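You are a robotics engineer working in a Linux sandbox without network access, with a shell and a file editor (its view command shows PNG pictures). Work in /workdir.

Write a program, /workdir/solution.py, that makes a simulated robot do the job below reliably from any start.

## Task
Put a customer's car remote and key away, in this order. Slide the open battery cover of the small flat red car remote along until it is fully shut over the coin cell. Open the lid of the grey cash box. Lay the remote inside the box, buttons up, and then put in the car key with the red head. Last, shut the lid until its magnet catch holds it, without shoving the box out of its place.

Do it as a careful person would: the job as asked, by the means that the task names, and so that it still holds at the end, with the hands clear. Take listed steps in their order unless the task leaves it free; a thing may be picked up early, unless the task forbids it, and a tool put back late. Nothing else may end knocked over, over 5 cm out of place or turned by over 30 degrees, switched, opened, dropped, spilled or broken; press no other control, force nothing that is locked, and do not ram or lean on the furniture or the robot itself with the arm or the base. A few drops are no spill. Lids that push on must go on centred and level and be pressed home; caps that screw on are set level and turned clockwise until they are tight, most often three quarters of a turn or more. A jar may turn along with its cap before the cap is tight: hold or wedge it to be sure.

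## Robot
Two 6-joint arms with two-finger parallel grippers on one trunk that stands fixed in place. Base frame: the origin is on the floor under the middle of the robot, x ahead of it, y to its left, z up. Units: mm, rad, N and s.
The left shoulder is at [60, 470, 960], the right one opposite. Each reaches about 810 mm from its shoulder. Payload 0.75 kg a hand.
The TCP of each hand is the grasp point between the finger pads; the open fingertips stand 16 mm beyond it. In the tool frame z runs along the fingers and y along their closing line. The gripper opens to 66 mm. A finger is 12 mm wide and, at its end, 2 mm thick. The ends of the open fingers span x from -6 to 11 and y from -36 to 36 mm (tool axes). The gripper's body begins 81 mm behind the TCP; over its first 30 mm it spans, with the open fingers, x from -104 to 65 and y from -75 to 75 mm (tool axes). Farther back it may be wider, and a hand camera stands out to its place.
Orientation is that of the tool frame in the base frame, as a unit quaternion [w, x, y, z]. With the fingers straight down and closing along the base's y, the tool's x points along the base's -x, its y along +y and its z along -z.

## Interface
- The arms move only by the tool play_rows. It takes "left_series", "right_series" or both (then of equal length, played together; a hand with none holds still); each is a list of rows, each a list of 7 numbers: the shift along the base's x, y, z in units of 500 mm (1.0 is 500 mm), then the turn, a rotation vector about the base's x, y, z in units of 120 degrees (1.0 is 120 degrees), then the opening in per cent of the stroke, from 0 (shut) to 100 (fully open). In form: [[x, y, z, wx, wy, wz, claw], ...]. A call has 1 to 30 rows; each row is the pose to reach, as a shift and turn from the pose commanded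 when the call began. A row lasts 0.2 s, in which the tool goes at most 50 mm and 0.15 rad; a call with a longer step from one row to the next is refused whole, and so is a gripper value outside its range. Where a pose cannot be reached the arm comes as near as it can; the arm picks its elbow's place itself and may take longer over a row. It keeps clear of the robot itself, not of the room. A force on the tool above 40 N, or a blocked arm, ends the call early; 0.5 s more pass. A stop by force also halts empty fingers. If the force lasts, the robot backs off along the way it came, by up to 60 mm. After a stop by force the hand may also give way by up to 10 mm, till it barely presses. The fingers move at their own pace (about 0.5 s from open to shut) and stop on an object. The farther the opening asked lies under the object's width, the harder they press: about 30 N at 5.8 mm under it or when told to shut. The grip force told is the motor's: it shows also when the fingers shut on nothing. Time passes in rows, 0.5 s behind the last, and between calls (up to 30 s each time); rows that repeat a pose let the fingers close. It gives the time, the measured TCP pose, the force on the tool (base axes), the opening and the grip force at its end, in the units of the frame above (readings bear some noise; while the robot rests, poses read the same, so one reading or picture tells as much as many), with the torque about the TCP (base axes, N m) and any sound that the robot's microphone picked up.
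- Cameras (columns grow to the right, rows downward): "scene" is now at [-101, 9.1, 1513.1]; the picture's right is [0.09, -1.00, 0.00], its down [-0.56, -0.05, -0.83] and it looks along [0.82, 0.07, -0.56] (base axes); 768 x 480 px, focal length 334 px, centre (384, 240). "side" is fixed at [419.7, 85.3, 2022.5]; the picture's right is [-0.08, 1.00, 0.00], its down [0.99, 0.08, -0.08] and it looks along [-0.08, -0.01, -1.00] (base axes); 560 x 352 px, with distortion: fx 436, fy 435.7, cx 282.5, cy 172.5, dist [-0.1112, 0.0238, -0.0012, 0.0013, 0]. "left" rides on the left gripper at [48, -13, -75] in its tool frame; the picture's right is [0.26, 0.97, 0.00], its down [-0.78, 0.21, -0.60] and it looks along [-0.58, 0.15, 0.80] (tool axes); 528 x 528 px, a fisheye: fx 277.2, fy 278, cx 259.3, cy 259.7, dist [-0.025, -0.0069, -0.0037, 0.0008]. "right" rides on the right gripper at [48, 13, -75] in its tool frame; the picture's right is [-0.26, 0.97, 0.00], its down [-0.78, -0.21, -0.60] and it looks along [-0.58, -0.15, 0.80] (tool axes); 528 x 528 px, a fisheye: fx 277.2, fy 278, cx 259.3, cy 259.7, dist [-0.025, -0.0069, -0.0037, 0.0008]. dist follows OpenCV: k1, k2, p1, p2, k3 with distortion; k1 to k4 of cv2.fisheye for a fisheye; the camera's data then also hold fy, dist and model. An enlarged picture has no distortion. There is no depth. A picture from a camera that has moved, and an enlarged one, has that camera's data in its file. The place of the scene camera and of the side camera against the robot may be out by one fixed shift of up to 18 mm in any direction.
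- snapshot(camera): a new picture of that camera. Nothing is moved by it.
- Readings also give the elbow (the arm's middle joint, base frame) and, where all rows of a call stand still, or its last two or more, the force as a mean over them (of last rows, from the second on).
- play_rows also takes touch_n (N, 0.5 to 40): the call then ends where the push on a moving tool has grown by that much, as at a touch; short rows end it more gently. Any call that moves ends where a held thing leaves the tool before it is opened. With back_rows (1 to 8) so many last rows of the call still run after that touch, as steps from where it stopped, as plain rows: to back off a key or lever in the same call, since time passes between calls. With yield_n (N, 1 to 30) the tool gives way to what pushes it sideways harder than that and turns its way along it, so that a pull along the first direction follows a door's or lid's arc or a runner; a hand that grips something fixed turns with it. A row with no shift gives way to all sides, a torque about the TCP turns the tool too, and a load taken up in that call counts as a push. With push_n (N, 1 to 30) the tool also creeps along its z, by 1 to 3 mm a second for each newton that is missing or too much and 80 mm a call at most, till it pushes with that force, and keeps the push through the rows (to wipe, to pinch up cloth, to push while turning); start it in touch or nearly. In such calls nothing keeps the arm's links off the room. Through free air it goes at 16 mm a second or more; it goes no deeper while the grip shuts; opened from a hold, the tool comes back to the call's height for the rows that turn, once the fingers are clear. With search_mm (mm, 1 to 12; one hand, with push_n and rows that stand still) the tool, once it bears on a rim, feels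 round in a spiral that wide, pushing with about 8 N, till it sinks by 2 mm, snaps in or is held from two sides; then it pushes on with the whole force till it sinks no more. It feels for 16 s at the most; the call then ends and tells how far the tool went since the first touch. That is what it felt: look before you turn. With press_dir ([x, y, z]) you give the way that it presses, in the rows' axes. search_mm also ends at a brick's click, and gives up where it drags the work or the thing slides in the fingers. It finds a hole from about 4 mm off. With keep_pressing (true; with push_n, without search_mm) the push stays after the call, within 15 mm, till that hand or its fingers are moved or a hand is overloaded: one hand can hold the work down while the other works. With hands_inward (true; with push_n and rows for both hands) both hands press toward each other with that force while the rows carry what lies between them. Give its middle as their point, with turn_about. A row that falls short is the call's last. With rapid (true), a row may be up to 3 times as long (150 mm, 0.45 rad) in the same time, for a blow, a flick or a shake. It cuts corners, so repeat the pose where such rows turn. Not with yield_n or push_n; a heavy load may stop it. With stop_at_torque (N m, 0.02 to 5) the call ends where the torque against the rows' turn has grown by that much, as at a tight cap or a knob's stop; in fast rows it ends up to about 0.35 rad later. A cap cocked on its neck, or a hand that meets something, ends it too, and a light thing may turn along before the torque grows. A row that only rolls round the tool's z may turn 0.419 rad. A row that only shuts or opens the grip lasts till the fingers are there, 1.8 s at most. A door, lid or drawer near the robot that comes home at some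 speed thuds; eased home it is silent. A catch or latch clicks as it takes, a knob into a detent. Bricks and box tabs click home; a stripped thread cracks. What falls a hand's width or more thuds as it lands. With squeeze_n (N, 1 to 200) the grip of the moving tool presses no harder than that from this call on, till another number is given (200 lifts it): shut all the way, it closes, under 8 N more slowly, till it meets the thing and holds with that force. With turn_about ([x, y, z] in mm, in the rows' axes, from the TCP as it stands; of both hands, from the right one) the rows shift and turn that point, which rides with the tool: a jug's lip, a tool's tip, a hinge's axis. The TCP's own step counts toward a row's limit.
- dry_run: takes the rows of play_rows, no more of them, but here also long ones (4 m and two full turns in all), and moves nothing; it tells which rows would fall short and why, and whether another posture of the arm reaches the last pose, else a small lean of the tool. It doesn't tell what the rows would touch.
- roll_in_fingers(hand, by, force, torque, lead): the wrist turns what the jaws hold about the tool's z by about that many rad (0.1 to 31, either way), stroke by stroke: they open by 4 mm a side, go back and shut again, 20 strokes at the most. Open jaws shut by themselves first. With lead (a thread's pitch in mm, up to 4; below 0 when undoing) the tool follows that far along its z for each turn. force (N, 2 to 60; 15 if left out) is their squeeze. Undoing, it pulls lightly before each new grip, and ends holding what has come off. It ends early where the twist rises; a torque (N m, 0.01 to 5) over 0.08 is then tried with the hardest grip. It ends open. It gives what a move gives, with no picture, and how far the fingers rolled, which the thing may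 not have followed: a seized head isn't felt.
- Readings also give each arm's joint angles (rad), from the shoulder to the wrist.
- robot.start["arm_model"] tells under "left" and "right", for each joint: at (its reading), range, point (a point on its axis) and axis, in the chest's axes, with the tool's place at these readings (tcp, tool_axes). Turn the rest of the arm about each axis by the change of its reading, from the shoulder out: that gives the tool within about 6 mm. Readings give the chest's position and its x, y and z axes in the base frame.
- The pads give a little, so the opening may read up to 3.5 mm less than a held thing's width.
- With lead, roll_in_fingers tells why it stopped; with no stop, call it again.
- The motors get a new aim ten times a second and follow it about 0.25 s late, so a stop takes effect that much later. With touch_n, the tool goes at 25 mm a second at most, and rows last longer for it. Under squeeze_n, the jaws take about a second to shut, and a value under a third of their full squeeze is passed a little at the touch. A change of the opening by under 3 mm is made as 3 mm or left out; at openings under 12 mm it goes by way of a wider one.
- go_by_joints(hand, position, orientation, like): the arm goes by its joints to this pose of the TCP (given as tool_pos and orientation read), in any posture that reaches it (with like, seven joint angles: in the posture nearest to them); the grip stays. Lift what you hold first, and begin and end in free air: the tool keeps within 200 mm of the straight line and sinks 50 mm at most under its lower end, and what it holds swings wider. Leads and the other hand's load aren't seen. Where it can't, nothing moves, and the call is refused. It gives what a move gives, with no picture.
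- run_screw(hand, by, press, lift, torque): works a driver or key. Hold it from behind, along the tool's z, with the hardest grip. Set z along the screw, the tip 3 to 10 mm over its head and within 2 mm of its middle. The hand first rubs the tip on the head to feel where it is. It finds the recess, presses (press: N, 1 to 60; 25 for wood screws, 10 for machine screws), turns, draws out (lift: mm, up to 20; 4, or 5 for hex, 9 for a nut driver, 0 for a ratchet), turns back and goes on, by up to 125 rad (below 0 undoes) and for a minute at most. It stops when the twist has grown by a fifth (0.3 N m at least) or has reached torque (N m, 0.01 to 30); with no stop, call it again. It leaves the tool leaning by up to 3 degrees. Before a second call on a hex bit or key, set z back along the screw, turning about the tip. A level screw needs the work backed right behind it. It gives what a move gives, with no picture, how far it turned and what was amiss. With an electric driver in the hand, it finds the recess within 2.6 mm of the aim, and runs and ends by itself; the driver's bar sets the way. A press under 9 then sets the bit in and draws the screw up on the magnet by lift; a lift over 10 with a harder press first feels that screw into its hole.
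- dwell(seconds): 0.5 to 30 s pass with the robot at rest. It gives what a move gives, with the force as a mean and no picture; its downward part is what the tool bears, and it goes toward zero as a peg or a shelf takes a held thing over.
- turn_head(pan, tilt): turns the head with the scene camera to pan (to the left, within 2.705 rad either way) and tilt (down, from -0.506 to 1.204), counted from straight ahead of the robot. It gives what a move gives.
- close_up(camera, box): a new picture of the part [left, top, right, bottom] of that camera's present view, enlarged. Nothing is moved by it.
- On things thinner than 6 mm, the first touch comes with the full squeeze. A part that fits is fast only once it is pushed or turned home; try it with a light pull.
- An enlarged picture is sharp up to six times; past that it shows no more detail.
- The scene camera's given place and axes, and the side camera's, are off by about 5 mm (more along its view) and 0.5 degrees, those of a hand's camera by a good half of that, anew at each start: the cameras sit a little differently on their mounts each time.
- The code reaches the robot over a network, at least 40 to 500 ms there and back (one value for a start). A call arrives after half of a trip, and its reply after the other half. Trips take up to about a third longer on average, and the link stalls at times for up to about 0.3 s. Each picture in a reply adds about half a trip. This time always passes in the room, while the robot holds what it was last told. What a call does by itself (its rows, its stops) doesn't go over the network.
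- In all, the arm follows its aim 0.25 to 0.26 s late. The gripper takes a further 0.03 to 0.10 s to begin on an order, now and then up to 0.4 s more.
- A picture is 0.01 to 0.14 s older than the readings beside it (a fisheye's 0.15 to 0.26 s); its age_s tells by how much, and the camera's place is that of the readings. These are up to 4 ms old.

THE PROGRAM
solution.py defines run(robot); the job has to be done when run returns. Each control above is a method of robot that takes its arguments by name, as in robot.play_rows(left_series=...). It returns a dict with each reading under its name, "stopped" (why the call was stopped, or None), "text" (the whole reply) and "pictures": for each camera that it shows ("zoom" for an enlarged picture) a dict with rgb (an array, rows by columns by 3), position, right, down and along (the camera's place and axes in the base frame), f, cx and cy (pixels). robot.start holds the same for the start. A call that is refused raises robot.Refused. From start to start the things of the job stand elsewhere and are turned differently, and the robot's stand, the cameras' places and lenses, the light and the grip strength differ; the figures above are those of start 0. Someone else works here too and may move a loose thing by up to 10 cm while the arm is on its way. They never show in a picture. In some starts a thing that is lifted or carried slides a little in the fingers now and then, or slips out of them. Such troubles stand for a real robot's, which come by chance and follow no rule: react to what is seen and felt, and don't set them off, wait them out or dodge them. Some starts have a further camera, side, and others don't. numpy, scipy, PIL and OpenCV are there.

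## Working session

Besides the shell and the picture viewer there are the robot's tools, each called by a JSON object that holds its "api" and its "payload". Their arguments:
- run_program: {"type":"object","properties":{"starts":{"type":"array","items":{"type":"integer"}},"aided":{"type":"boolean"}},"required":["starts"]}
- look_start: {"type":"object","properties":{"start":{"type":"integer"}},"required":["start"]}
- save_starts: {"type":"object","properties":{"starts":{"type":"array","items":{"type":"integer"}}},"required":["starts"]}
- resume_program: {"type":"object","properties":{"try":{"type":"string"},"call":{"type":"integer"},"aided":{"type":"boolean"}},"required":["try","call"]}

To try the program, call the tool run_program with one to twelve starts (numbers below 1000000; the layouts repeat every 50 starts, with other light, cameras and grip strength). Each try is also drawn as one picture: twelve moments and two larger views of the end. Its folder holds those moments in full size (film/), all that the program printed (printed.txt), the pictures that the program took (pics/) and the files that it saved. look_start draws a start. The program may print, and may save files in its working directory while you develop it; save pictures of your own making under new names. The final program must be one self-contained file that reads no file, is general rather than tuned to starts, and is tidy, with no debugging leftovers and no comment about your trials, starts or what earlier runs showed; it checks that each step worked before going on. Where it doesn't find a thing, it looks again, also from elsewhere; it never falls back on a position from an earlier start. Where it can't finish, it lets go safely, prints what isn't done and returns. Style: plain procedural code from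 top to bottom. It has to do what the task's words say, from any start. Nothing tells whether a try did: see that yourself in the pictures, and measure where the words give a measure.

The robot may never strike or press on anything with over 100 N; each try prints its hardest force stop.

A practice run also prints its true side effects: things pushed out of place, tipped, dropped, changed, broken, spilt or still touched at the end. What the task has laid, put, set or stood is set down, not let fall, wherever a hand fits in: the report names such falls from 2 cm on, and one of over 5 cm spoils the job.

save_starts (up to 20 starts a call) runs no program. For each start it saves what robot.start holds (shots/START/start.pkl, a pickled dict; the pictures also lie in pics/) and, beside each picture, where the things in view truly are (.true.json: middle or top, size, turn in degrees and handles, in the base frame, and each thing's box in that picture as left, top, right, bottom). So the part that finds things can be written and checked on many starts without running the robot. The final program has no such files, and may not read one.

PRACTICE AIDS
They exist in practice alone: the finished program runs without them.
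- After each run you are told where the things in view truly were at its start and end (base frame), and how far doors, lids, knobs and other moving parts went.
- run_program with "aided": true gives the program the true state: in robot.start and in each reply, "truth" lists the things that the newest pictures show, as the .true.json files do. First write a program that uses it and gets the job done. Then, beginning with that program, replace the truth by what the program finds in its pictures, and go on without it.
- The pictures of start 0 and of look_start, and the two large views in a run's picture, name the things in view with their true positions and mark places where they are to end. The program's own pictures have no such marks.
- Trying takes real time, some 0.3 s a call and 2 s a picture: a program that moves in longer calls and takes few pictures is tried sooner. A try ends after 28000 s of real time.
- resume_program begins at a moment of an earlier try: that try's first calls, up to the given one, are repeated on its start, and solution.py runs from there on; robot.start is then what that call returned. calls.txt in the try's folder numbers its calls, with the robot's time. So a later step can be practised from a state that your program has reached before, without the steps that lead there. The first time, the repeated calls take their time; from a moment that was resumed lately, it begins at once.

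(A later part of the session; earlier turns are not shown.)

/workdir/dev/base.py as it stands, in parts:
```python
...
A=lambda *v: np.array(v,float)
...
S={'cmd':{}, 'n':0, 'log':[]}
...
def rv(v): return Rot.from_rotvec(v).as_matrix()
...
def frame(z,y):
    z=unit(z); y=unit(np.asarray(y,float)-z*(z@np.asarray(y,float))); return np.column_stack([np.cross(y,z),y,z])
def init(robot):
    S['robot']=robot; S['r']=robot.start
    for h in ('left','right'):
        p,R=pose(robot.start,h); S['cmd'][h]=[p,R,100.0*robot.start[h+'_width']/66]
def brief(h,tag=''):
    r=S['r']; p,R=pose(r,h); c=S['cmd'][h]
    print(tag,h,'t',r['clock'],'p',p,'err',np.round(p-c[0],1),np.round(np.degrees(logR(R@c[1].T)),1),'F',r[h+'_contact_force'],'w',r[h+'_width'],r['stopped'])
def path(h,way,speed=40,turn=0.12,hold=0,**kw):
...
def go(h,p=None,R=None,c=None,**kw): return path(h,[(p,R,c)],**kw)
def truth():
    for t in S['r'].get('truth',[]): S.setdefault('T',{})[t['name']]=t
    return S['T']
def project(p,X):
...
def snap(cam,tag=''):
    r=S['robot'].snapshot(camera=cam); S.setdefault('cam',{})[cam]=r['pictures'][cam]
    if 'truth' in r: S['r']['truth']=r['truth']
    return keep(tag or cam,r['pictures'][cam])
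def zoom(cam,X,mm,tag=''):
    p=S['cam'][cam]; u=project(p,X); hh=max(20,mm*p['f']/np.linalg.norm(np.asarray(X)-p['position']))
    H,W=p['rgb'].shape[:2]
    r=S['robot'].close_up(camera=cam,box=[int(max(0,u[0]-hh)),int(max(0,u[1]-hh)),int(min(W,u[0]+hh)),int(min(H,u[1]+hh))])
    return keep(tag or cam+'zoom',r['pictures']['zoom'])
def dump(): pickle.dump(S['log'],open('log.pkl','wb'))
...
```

{"api": "run_program", "payload": {"starts": [6], "aided": true}}

```text
start 6: the program ran to its end; ended at 30 s after 27 calls; force stops 0; side effects: none; picture: runs/006_start6/film.png
truly, at the start (base frame, mm): red car remote battery cover middle [445.0, -147.0, 894.0], slid to 24.0 (shut 0.0, open 24.0); cash box lid middle [518.0, 80.0, 956.0], turned to -0.0 degrees (shut 0.0, open 105.0); red car remote middle [446.0, -147.0, 886.0], turned -84.0 degrees; car key middle [399.0, 161.0, 883.0], turned 99.0 degrees; blister pack middle [451.0, 429.0, 884.0], turned -88.0 degrees; blister pack middle [450.0, 519.0, 884.0], turned -87.0 degrees; blister pack middle [451.0, 609.0, 884.0], turned -91.0 degrees; access card middle [497.0, -372.0, 883.0], turned -91.0 degrees; battery pack middle [520.0, -620.0, 906.0], turned -82.0 degrees; card tray middle [530.0, -320.0, 886.0], turned -90.0 degrees; access card middle [563.0, -372.0, 883.0], turned -89.0 degrees; access card middle [497.0, -268.0, 883.0], turned -91.0 degrees; battery pack middle [510.0, -730.0, 906.0], turned -95.0 degrees; red car remote unlock button middle [423.0, -159.0, 896.0], slid to -0.0 (shut 0.0, open 2.0); access card middle [563.0, -268.0, 883.0], turned -90.0 degrees; red car remote lock button middle [421.0, -140.0, 896.0], slid to -0.0 (shut 0.0, open 2.0)
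truly, at the end (base frame, mm): red car remote battery cover middle [445.0, -147.0, 894.0], slid to 24.0 (shut 0.0, open 24.0); cash box lid middle [518.0, 80.0, 956.0], turned to -0.0 degrees (shut 0.0, open 105.0); red car remote middle [446.0, -147.0, 886.0], turned -84.0 degrees; car key middle [399.0, 161.0, 883.0], turned 99.0 degrees; red car remote lock button middle [421.0, -140.0, 896.0], slid to -0.0 (shut 0.0, open 2.0); red car remote unlock button middle [423.0, -159.0, 896.0], slid to -0.0 (shut 0.0, open 2.0); coin cell middle [468.0, -145.0, 890.0], turned -84.0 degrees; access card middle [497.0, -268.0, 883.0], turned -91.0 degrees; access card middle [563.0, -268.0, 883.0], turned -90.0 degrees; card tray middle [530.0, -320.0, 886.0], turned -90.0 degrees; cash box middle [520.0, 80.0, 906.0], turned -90.0 degrees; access card middle [497.0, -372.0, 883.0], turned -91.0 degrees; blister pack middle [451.0, 429.0, 884.0], turned -88.0 degrees; blister pack middle [450.0, 519.0, 884.0], turned -87.0 degrees; access card middle [563.0, -372.0, 883.0], turned -89.0 degrees; electronics bench cards drawer middle [426.0, -100.0, 758.0], slid to 0.0 (shut 0.0, open 330.0)
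truly, parts that move: red car remote battery cover slides from 0 (shut) to 24 (open) mm: 24 at the start, 24 to 24 on the way, 24 at the end; cash box lid turns from 0 (shut) to 105 (open) degrees: -0 at the start, -0 to -0 on the way, -0 at the end; red car remote unlock button slides from 0 (shut) to 2 (open) mm: -0 at the start, -0 to -0 on the way, -0 at the end; red car remote lock button slides from 0 (shut) to 2 (open) mm: -0 at the start, -0 to -0 on the way, -0 at the end; electronics bench cards drawer slides from 0 (shut) to 330 (open) mm: 0 at the start, 0 to 0 on the way, 0 at the end
 right t 4.4 p [ 328.3 -201.1 1146.1] err [-1.7 -1.1 -3.9] [-0.3  0.1  0.2] F [-10.4, -12.1, -13.2] w 66.0 None
 right t 8.4 p [ 329.  -200.8 1149.6] err [-1.  -0.8 -0.4] [-1.1  0.2  0.2] F [-9.9, -10.9, -12.0] w 0.0 None
 right t 12.5 p [ 330.3  -50.  1151.5] err [0.3 0.  1.5] [-1.2 -0.1 -0.4] F [-0.2, 0.6, 5.7] w 66.0 None
 right t 19.9 p [ 330.   -49.5 1149.2] err [ 0.   0.5 -0.8] [-0.5  0.2 -0.8] F [0.3, -0.3, 3.6] w 66.0 None
 right t 23.9 p [ 445.2 -148.4 1034.1] err [-0.8 -1.4 -1.9] [-0.3  0.1 -0.1] F [-19.8, -16.8, -9.6] w 66.0 None
 right t 25.6 p [ 444.1 -149.   955. ] err [ -1.9  -2.  -11. ] [-1.1  0.8  0. ] F [10.2, 8.8, 4.3] w 66.0 None
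 right t 27.2 p [ 444.1 -148.7  917.2] err [-1.9 -1.7  1.2] [-0.2 -0.1 -0. ] F [2.4, 1.5, 6.7] w 66.0 None
 right t 29.6 p [ 444.1 -149.2 1083.8] err [-1.9 -2.2 -2.2] [-0.5  0.1 -0.2] F [-21.3, -18.6, -14.1] w 66.0 None
clock: 29.6
left_tool_pos: [300.2, 470.2, 1158.0]
left_orientation: [-0.004, 0.001, 1.0, 0.001]
left_contact_force: [0.3, 0.5, -0.6]
left_mean force: [-0.55, 0.1, -0.26]
left_wrist_torque: [-0.02, -0.05, -0.03]
left_width: 66.0
left_grip_force: 0.2
left_joint angles: [0.0, -0.335, 0.0, 1.585, -0.002, 1.902, -0.002]
left_elbow: [18.1, 469.9, 1263.0]
right_tool_pos: [444.1, -149.2, 1083.8]
right_orientation: [-0.001, 0.002, 1.0, -0.004]
right_contact_force: [-21.3, -18.6, -14.1]
right_mean force: [-20.09, -16.8, -12.19]
right_wrist_torque: [0.32, -0.26, -0.03]
right_width: 66.0
right_grip_force: 0.1
right_joint angles: [0.698, 0.634, 0.0, 0.536, -0.005, 1.979, 0.698]
right_elbow: [233.2, -325.0, 1166.1]
right joints allow a turn about the tool's z of: [2.269, -3.665]
chest position: [0.1, 0.2, 960.0]
chest axes: [[1.0, 0.0, 0.0], [0.0, 1.0, 0.0], [0.0, 0.0, 1.0]]
head pan, tilt: [0.002, 0.799]
```

```bash
cd /workdir; ls runs/006_start6; cat > dev/mont.py <<'E'
import sys,pickle,numpy as np,cv2,glob
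def mont(ims,cols=2,w=None,out='v/m.png'):
    H=max(i.shape[0] for i in ims);W=max(i.shape[1] for i in ims)
    if w: 
        ims=[cv2.resize(i,None,fx=w/W,fy=w/W,interpolation=cv2.INTER_AREA) for i in ims];H=max(i.shape[0] for i in ims);W=max(i.shape[1] for i in ims)
    rows=-(-len(ims)//cols); M=np.zeros((rows*H,cols*W,3),np.uint8)
    for k,i in enumerate(ims): M[k//cols*H:k//cols*H+i.shape[0],k%cols*W:k%cols*W+i.shape[1]]=i
    cv2.imwrite(out,M[...,::-1])
def load(run): return pickle.load(open(glob.glob(f'runs/{run}*/log.pkl')[0],'rb'))
if __name__=='__main__':
    L=load(sys.argv[1]); tags=sys.argv[2].split(','); cols=int(sys.argv[3]); w=int(sys.argv[4]) if len(sys.argv)>4 else None
    ims=[]
    for t,p,r in L:
        if any(t==g or (g.endswith('*') and t.startswith(g[:-1])) for g in tags):
            i=np.ascontiguousarray(p['rgb']).copy(); cv2.putText(i,t,(5,20),0,0.7,(255,255,0),2); ims.append(i)
    mont(ims,cols,w)
E
python3 dev/mont.py 006 'hand*,side_box' 2
```

```text
calls.txt
film
film.png
log.pkl
pics
printed.txt
solution.py
```

View /workdir/v/m.png

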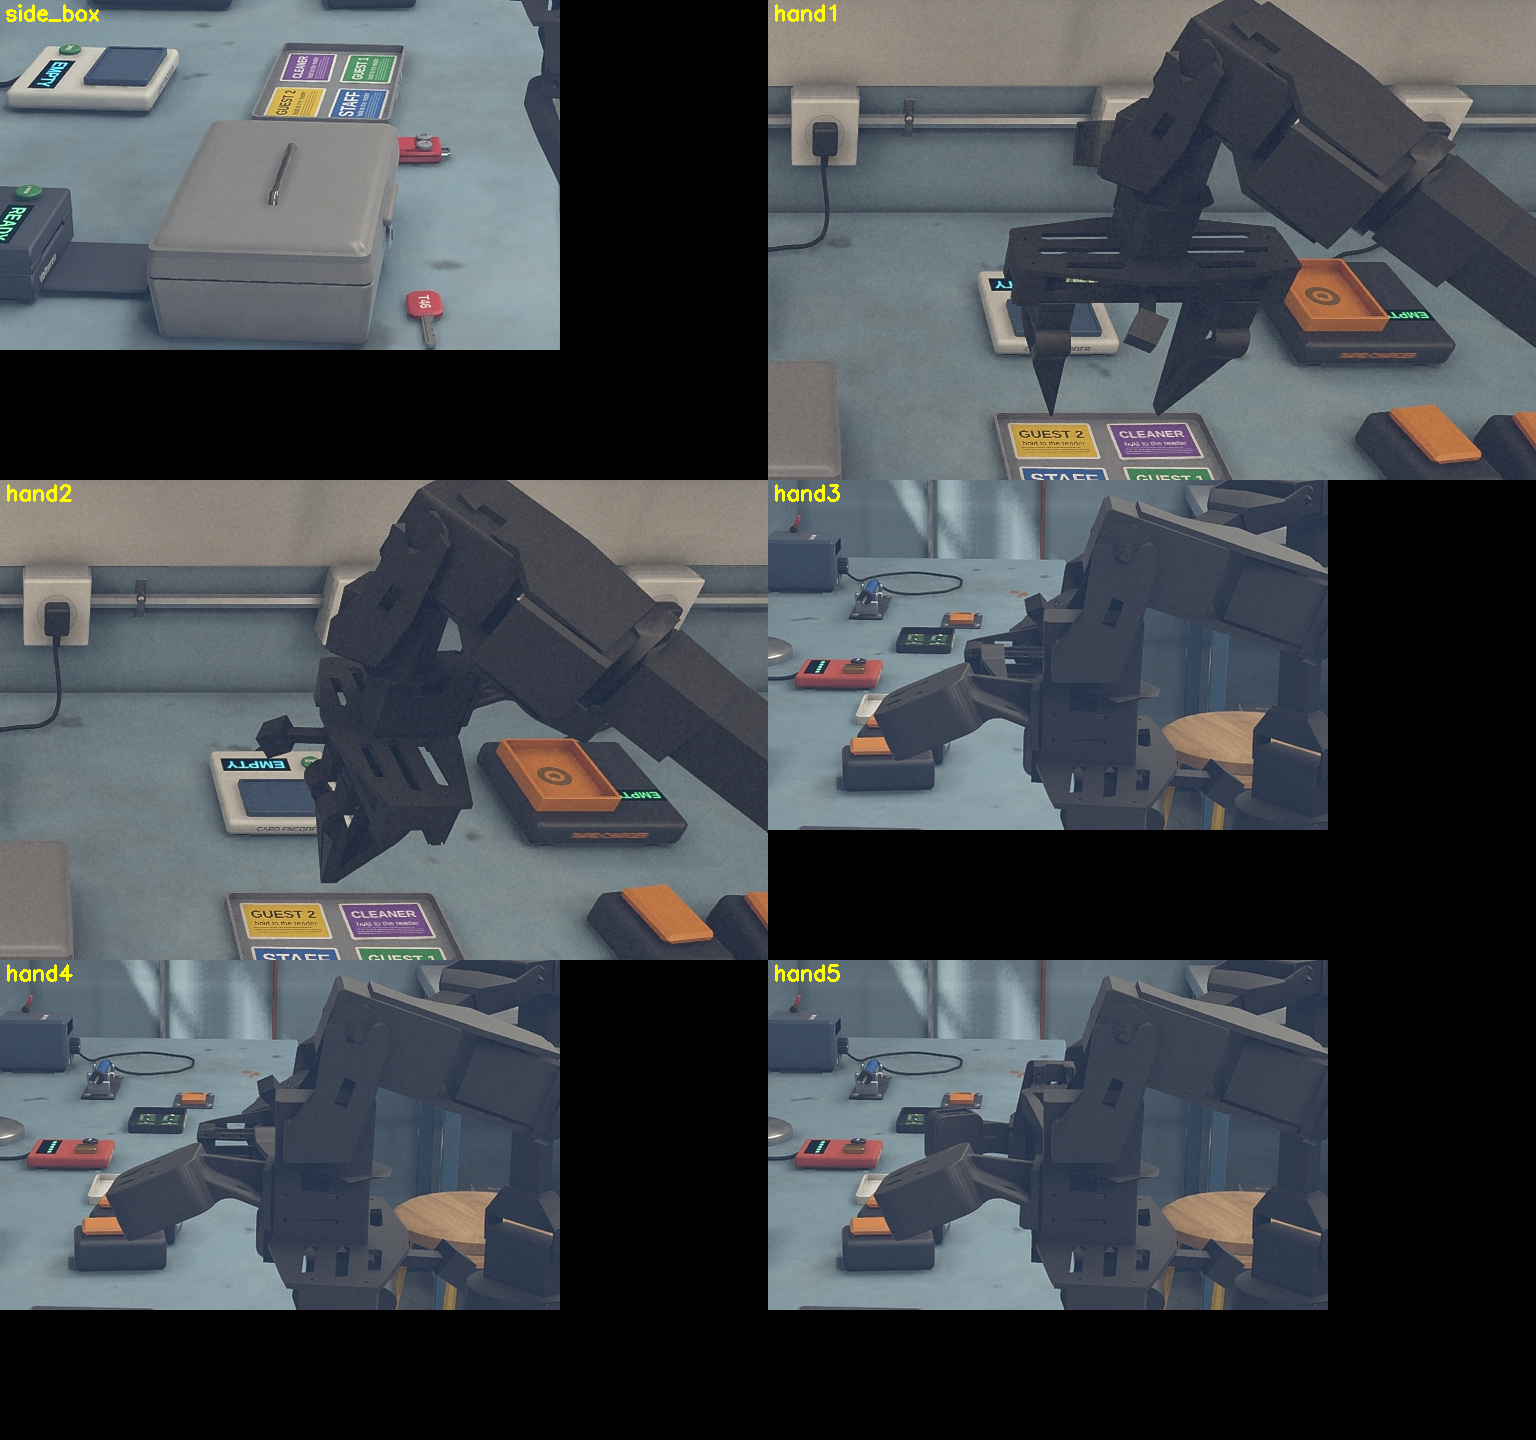

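```bash
cd /workdir; python3 dev/mont.py 006 'open,shut,r150,r80,r30,rz' 3
```

```text
(no output)
```

View /workdir/v/m.png

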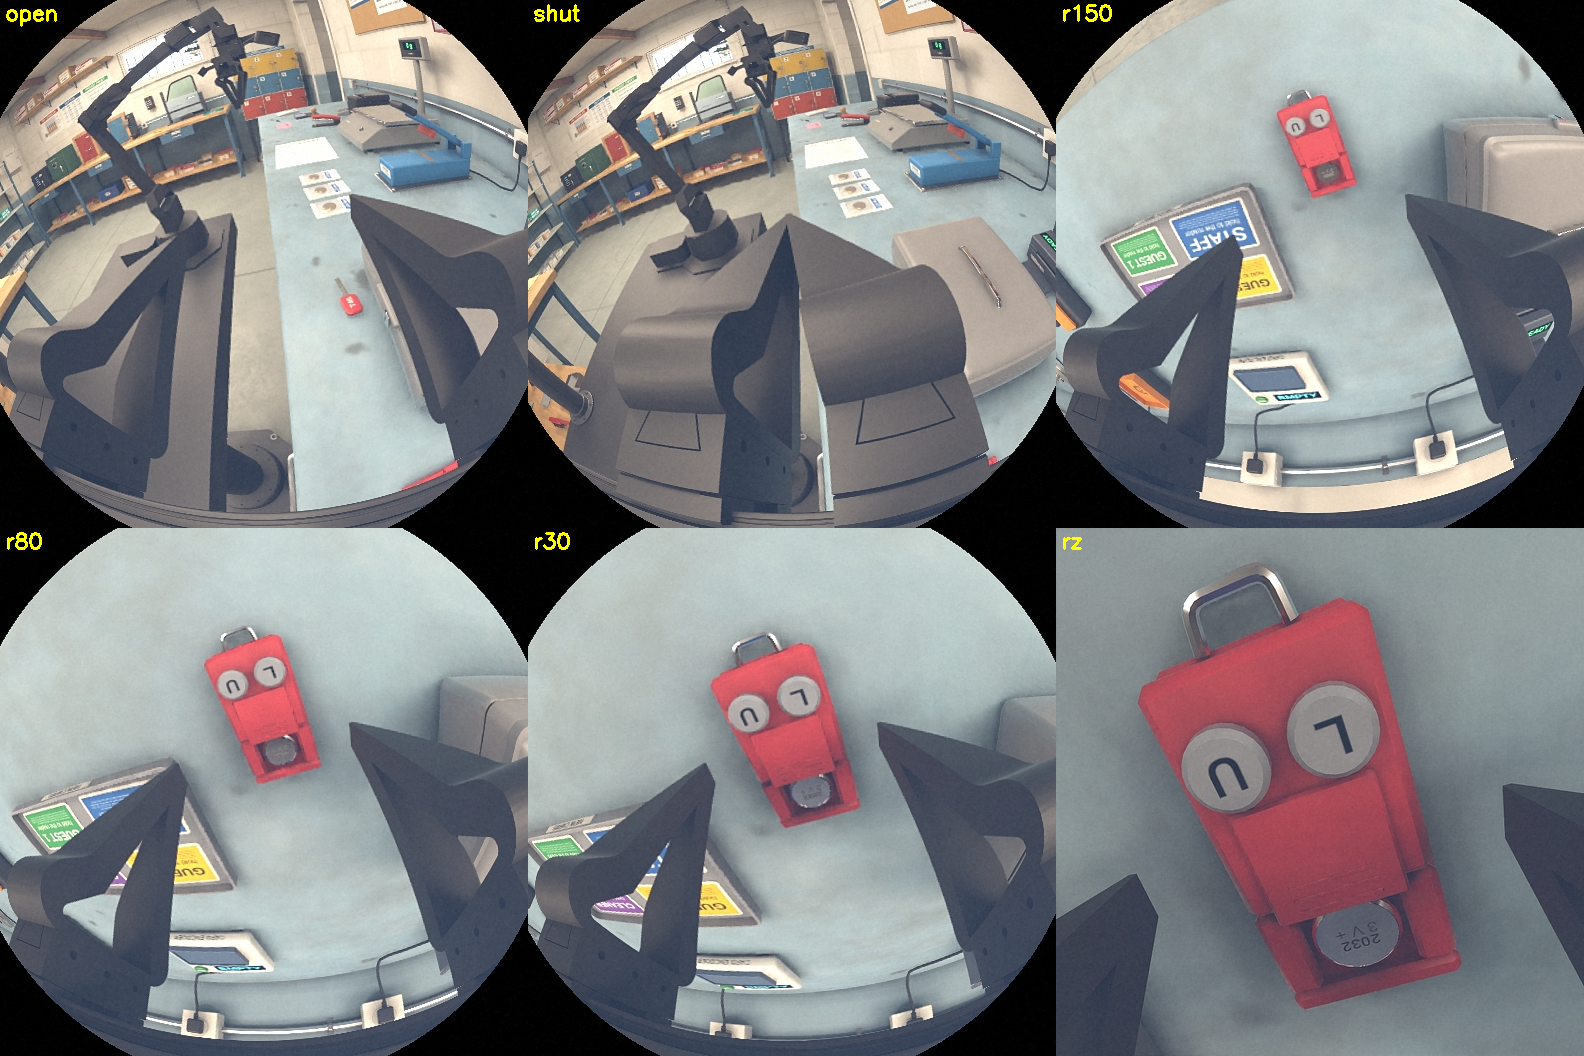

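```bash
cd /workdir; cat > dev/e2.py <<'E'
def run(robot):
    init(robot); T=truth()
    S['r']=robot.turn_head(pan=0.0,tilt=0.8); snap('scene')
    rem=A(*T['red car remote']['centre']); box=A(*T['cash box lid']['centre']); key=A(*T['car key']['centre'])
    zoom('scene',rem,45,'s_rem'); zoom('scene',box,150,'s_box'); zoom('scene',box+A(0,0,10),60,'s_bar')
    h='right'
    R=frame((0,0.7,-0.7),(-1,0,0))
    go(h,rem+A(0,-80,150),R); go(h,rem+A(0,-70,45),hold=3); brief(h); snap(h,'low'); zoom(h,rem,50,'lowz')
    go(h,rem+A(0,-70,150)); 
    R=frame((0.7,0.3,-0.6),(0,1,0))
    go(h,A(350,30,1050),R); go(h,A(380,50,945),hold=3); brief(h); snap(h,'front'); zoom(h,A(433,80,930),50,'frontz')
    go(h,A(350,30,1050))
    R=frame((0.2,0.8,-0.55),(-1,0,0))
    go(h,A(430,-100,1050),R); go(h,A(430,-90,990),hold=3); brief(h); snap(h,'end'); zoom(h,A(433,80,940),50,'endz'); zoom(h,A(520,80,965),50,'barz')
    go(h,A(430,-120,1050))
    go(h,rem+A(0,0,120),frame((0,0,-1),(0,1,0)),0);
    go(h,rem+A(0,0,50),hold=2); brief(h,'down')
    for i in range(2): go(h,hold=2); brief(h,'wait')
    snap(h,'m0')
    for k,d in enumerate([(0,0,-2),(0,0,-2),(0,0,-2),(0,0,2),(0,0,2),(0,0,2),(0,0,2),(2,0,0),(2,0,0),(2,0,0),(-2,0,0),(-2,0,0),(-2,0,0),(0,2,0),(0,2,0),(0,-2,0),(0,-2,0),(0,0,40),(0,0,-40)]):
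        go(h,S['cmd'][h][0]+d,hold=1); brief(h,str(d)); snap(h,'m%d'%(k+1))
    go(h,rem+A(0,0,200),hold=3)
    dump()
E
cat dev/base.py dev/e2.py > solution.py
```

```text
(no output)
```

{"api": "run_program", "payload": {"starts": [6], "aided": true}}

```text
start 6: the program ran to its end; ended at 49 s after 65 calls; force stops 0; side effects: none; picture: runs/007_start6/film.png
truly, at the start (base frame, mm): red car remote battery cover middle [445.0, -147.0, 894.0], slid to 24.0 (shut 0.0, open 24.0); cash box lid middle [518.0, 80.0, 956.0], turned to -0.0 degrees (shut 0.0, open 105.0); red car remote middle [446.0, -147.0, 886.0], turned -84.0 degrees; car key middle [399.0, 161.0, 883.0], turned 99.0 degrees; blister pack middle [451.0, 429.0, 884.0], turned -88.0 degrees; blister pack middle [450.0, 519.0, 884.0], turned -87.0 degrees; blister pack middle [451.0, 609.0, 884.0], turned -91.0 degrees; access card middle [497.0, -372.0, 883.0], turned -91.0 degrees; battery pack middle [520.0, -620.0, 906.0], turned -82.0 degrees; card tray middle [530.0, -320.0, 886.0], turned -90.0 degrees; access card middle [563.0, -372.0, 883.0], turned -89.0 degrees; access card middle [497.0, -268.0, 883.0], turned -91.0 degrees; battery pack middle [510.0, -730.0, 906.0], turned -95.0 degrees; red car remote unlock button middle [423.0, -159.0, 896.0], slid to -0.0 (shut 0.0, open 2.0); access card middle [563.0, -268.0, 883.0], turned -90.0 degrees; red car remote lock button middle [421.0, -140.0, 896.0], slid to -0.0 (shut 0.0, open 2.0)
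truly, at the end (base frame, mm): red car remote battery cover middle [445.0, -147.0, 894.0], slid to 24.0 (shut 0.0, open 24.0); cash box lid middle [518.0, 80.0, 956.0], turned to -0.0 degrees (shut 0.0, open 105.0); red car remote middle [446.0, -147.0, 886.0], turned -84.0 degrees; car key middle [399.0, 161.0, 883.0], turned 99.0 degrees; red car remote lock button middle [421.0, -140.0, 896.0], slid to -0.0 (shut 0.0, open 2.0); red car remote unlock button middle [423.0, -159.0, 896.0], slid to -0.0 (shut 0.0, open 2.0); coin cell middle [468.0, -145.0, 890.0], turned -84.0 degrees; access card middle [497.0, -268.0, 883.0], turned -91.0 degrees; access card middle [563.0, -268.0, 883.0], turned -90.0 degrees; card tray middle [530.0, -320.0, 886.0], turned -90.0 degrees; cash box middle [520.0, 80.0, 906.0], turned -90.0 degrees; access card middle [497.0, -372.0, 883.0], turned -91.0 degrees; blister pack middle [451.0, 429.0, 884.0], turned -88.0 degrees; blister pack middle [450.0, 519.0, 884.0], turned -87.0 degrees; access card middle [563.0, -372.0, 883.0], turned -89.0 degrees; electronics bench cards drawer middle [426.0, -100.0, 758.0], slid to 0.0 (shut 0.0, open 330.0)
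truly, parts that move: red car remote battery cover slides from 0 (shut) to 24 (open) mm: 24 at the start, 24 to 24 on the way, 24 at the end; cash box lid turns from 0 (shut) to 105 (open) degrees: -0 at the start, -0 to -0 on the way, -0 at the end; red car remote unlock button slides from 0 (shut) to 2 (open) mm: -0 at the start, -0 to -0 on the way, -0 at the end; red car remote lock button slides from 0 (shut) to 2 (open) mm: -0 at the start, -0 to -0 on the way, -0 at the end; electronics bench cards drawer slides from 0 (shut) to 330 (open) mm: 0 at the start, 0 to 0 on the way, 0 at the end; label printer print button slides from 0 (shut) to 2 (open) mm: -0 at the start, -0 to -0 on the way, -0 at the end
] F [2.1, 1.3, 6.7] w 0.0 None
wait right t 25.9 p [ 444.  -146.5  936.2] err [-2.   0.5  0.2] [-0.5 -0.3  0.5] F [0.9, 2.2, 5.6] w 0.0 None
wait right t 27.1 p [ 444.2 -146.7  936. ] err [-1.8  0.3  0. ] [-0.5 -0.3  0.6] F [-0.3, 0.5, 4.2] w 0.0 None
(0, 0, -2) right t 28.1 p [ 444.  -146.8  933.6] err [-2.   0.2 -0.4] [-0.5 -0.3  0.6] F [3.1, 2.1, 6.2] w 0.0 None
(0, 0, -2) right t 29.2 p [ 444.1 -146.8  932.3] err [-1.9  0.2  0.3] [-0.3 -0.3  0.3] F [2.4, 2.6, 5.5] w 0.0 None
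(0, 0, -2) right t 30.3 p [ 444.  -146.9  930.7] err [-2.   0.1  0.7] [-0.3 -0.3  0.3] F [1.4, 2.7, 5.8] w 0.0 None
(0, 0, 2) right t 31.3 p [ 443.7 -147.   929.7] err [-2.3  0.  -2.3] [-0.5 -0.2  0.3] F [-10.6, -8.3, -0.9] w 0.0 None
(0, 0, 2) right t 32.4 p [ 443.5 -147.3  929.7] err [-2.5 -0.3 -4.3] [-0.6 -0.2  0.3] F [-8.4, -7.4, -2.3] w 0.0 None
(0, 0, 2) right t 33.5 p [ 442.7 -147.9  930.5] err [-3.3 -0.9 -5.5] [-0.8  0.1  0.3] F [-13.4, -11.5, -4.4] w 0.0 None
(0, 0, 2) right t 34.5 p [ 442.6 -148.2  931.2] err [-3.4 -1.2 -6.8] [-0.9  0.2  0.3] F [-12.8, -9.7, -4.1] w 0.0 None
(2, 0, 0) right t 35.6 p [ 444.4 -146.8  935.1] err [-3.6  0.2 -2.9] [-0.6 -0.1  0.3] F [-15.4, -12.9, -3.4] w 0.0 None
(2, 0, 0) right t 36.6 p [ 446.1 -147.9  935.4] err [-3.9 -0.9 -2.6] [-0.6 -0.2  0.2] F [-14.0, -11.0, -2.4] w 0.0 None
(2, 0, 0) right t 37.7 p [ 448.2 -147.9  935. ] err [-3.8 -0.9 -3. ] [-0.6 -0.2  0.2] F [-17.4, -13.4, -4.2] w 0.0 None
(-2, 0, 0) right t 38.8 p [ 448.3 -147.8  935. ] err [-1.7 -0.8 -3. ] [-0.6 -0.2  0.2] F [-8.0, -7.4, -0.9] w 0.0 None
(-2, 0, 0) right t 39.8 p [ 447.4 -148.7  933.2] err [-0.6 -1.7 -4.8] [-0.8  0.1  0.2] F [5.2, 4.2, 3.8] w 0.0 None
(-2, 0, 0) right t 40.9 p [ 445.1 -148.6  930.2] err [-0.9 -1.6 -7.8] [-1.   0.3  0.3] F [10.2, 7.3, 3.6] w 0.0 None
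(0, 2, 0) right t 42.0 p [ 444.2 -147.4  930.5] err [-1.8 -2.4 -7.5] [-1.   0.3  0.3] F [-1.6, -1.0, -0.3] w 0.0 None
(0, 2, 0) right t 43.0 p [ 444.2 -146.2  931.2] err [-1.8 -3.2 -6.8] [-0.9  0.2  0.3] F [-12.5, -11.0, -4.1] w 0.0 None
(0, -2, 0) right t 44.1 p [ 444.2 -146.1  931.3] err [-1.8 -1.1 -6.7] [-0.9  0.2  0.3] F [3.3, 3.1, 3.0] w 0.0 None
(0, -2, 0) right t 45.2 p [ 443.6 -146.6  930.8] err [-2.4  0.4 -7.2] [-1.   0.3  0.3] F [8.1, 7.2, 3.6] w 0.0 None
(0, 0, 40) right t 46.2 p [ 441.4 -148.8  953. ] err [ -4.6  -1.8 -25. ] [-2.2  1.7  0.2] F [1.4, -0.6, -8.6] w 0.0 None
(0, 0, -40) right t 47.3 p [ 442.  -147.8  926.5] err [ -4.   -0.8 -11.5] [-1.3  0.5  0.3] F [9.7, 10.1, 3.4] w 0.0 None
```

```bash
cd /workdir; head -8 runs/007_start6/printed.txt; python3 dev/mont.py 007 'lowz,frontz,endz,barz,front,m0' 3
```

```text
 right t 6.9 p [ 444.1 -218.5  933.9] err [-1.9 -1.5  2.9] [ 0.4  0.2 -0. ] F [2.1, -0.9, 6.6] w 66.0 None
 right t 13.0 p [377.   48.3 945.7] err [-3.  -1.7  0.7] [-0.3 -0.3 -0.1] F [-1.7, 0.4, 5.0] w 66.0 None
 right t 18.6 p [430.4 -92.9 990.3] err [ 0.4 -2.9  0.3] [ 0.5  0.1 -0. ] F [2.6, -0.4, 6.3] w 66.0 None
down right t 24.7 p [ 444.1 -146.3  936.7] err [-1.9  0.7  0.7] [-0.3 -0.3  0.5] F [2.1, 1.3, 6.7] w 0.0 None
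wait right t 25.9 p [ 444.  -146.5  936.2] err [-2.   0.5  0.2] [-0.5 -0.3  0.5] F [0.9, 2.2, 5.6] w 0.0 None
wait right t 27.1 p [ 444.2 -146.7  936. ] err [-1.8  0.3  0. ] [-0.5 -0.3  0.6] F [-0.3, 0.5, 4.2] w 0.0 None
(0, 0, -2) right t 28.1 p [ 444.  -146.8  933.6] err [-2.   0.2 -0.4] [-0.5 -0.3  0.6] F [3.1, 2.1, 6.2] w 0.0 None
(0, 0, -2) right t 29.2 p [ 444.1 -146.8  932.3] err [-1.9  0.2  0.3] [-0.3 -0.3  0.3] F [2.4, 2.6, 5.5] w 0.0 None
```

View /workdir/v/m.png

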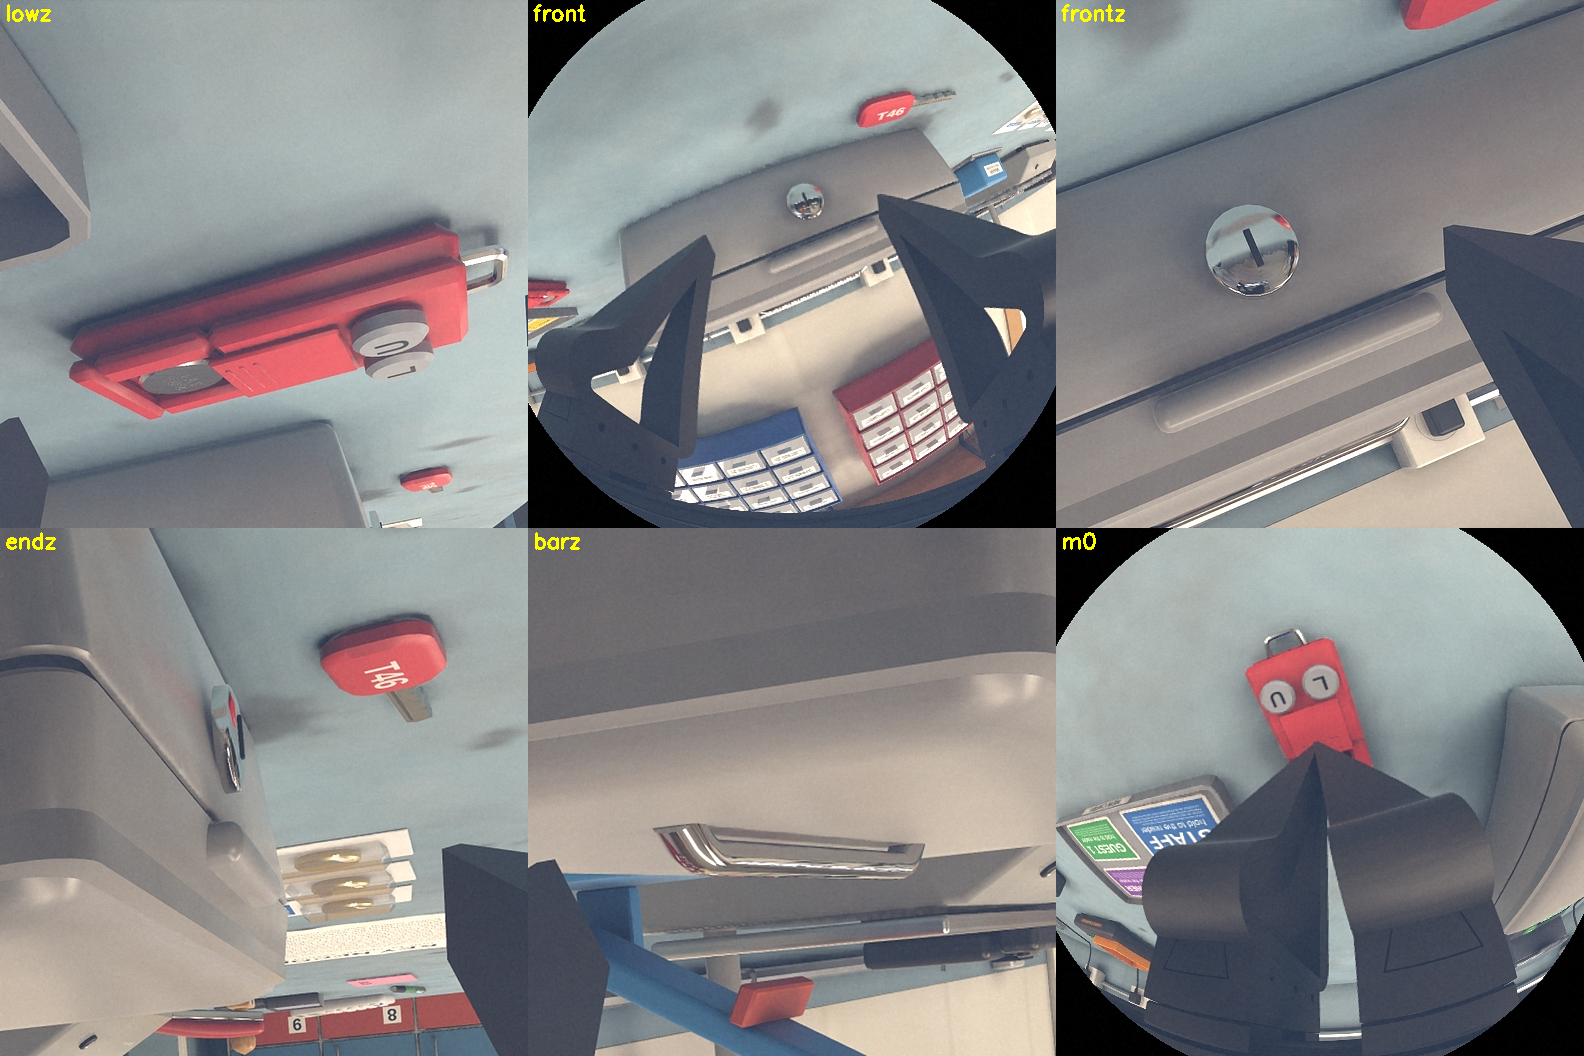

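```bash
cd /workdir; cat > dev/rect.py <<'E'
import sys; sys.path.insert(0,'dev')
from base import *
from mont import *
def rect(p,o,ex,ey,xr,yr,s,grid=10):
    xs=np.arange(xr[0],xr[1],1/s); ys=np.arange(yr[1],yr[0],-1/s)
    X=o+xs[None,:,None]*ex+ys[:,None,None]*ey
    u=project(p,X).astype(np.float32)-0.5
    im=cv2.remap(p['rgb'],u[...,0],u[...,1],cv2.INTER_CUBIC)
    if grid:
        for x in range(int(np.ceil(xr[0]/grid))*grid,int(xr[1]),grid):
            for y in range(int(np.ceil(yr[0]/grid))*grid,int(yr[1]),grid):
                cv2.drawMarker(im,(int((x-xr[0])*s),int((yr[1]-y)*s)),(255,255,0) if x and y else (0,255,0),cv2.MARKER_CROSS,5)
    return im
if __name__=='__main__':
    L={t:(p,r) for t,p,r in load('007')}
    R=rv(A(0,0,np.radians(-84)))
    a=rect(L['s_rem'][0],A(446,-147,893),R[:,0],R[:,1],(-35,35),(-55,55),7)
    b=rect(L['s_box'][0],A(520,80,958),A(0,-1,0),A(1,0,0),(-150,150),(-130,110),3,20)
    cv2.imwrite('v/m.png',np.hstack([a,np.vstack([b,np.zeros((a.shape[0]-b.shape[0],b.shape[1],3),np.uint8)])])[...,::-1])
    print({k:v for k,v in L['lowz'][0].items() if k!='rgb'}); print({k:v for k,v in L['low'][0].items() if k!='rgb'})
E
python3 dev/rect.py
```

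```text
{'position': array([ 430.9, -305. ,  951.3]), 'right': array([-0.97,  0.18,  0.19]), 'down': array([0.21, 0.12, 0.97]), 'along': array([ 0.15,  0.98, -0.15]), 'f': 783.1, 'cx': 255.8, 'cy': 489.4, 'age_s': 0.23}
{'position': array([ 430.9, -305. ,  951.3]), 'right': array([-0.97,  0.18,  0.19]), 'down': array([0.21, 0.12, 0.97]), 'along': array([ 0.15,  0.98, -0.15]), 'f': 277.2, 'cx': 259.3, 'cy': 259.7, 'fy': 278.0, 'dist': array([-0.03, -0.01, -0.  ,  0.  ]), 'model': 'fisheye', 'age_s': 0.207}
```

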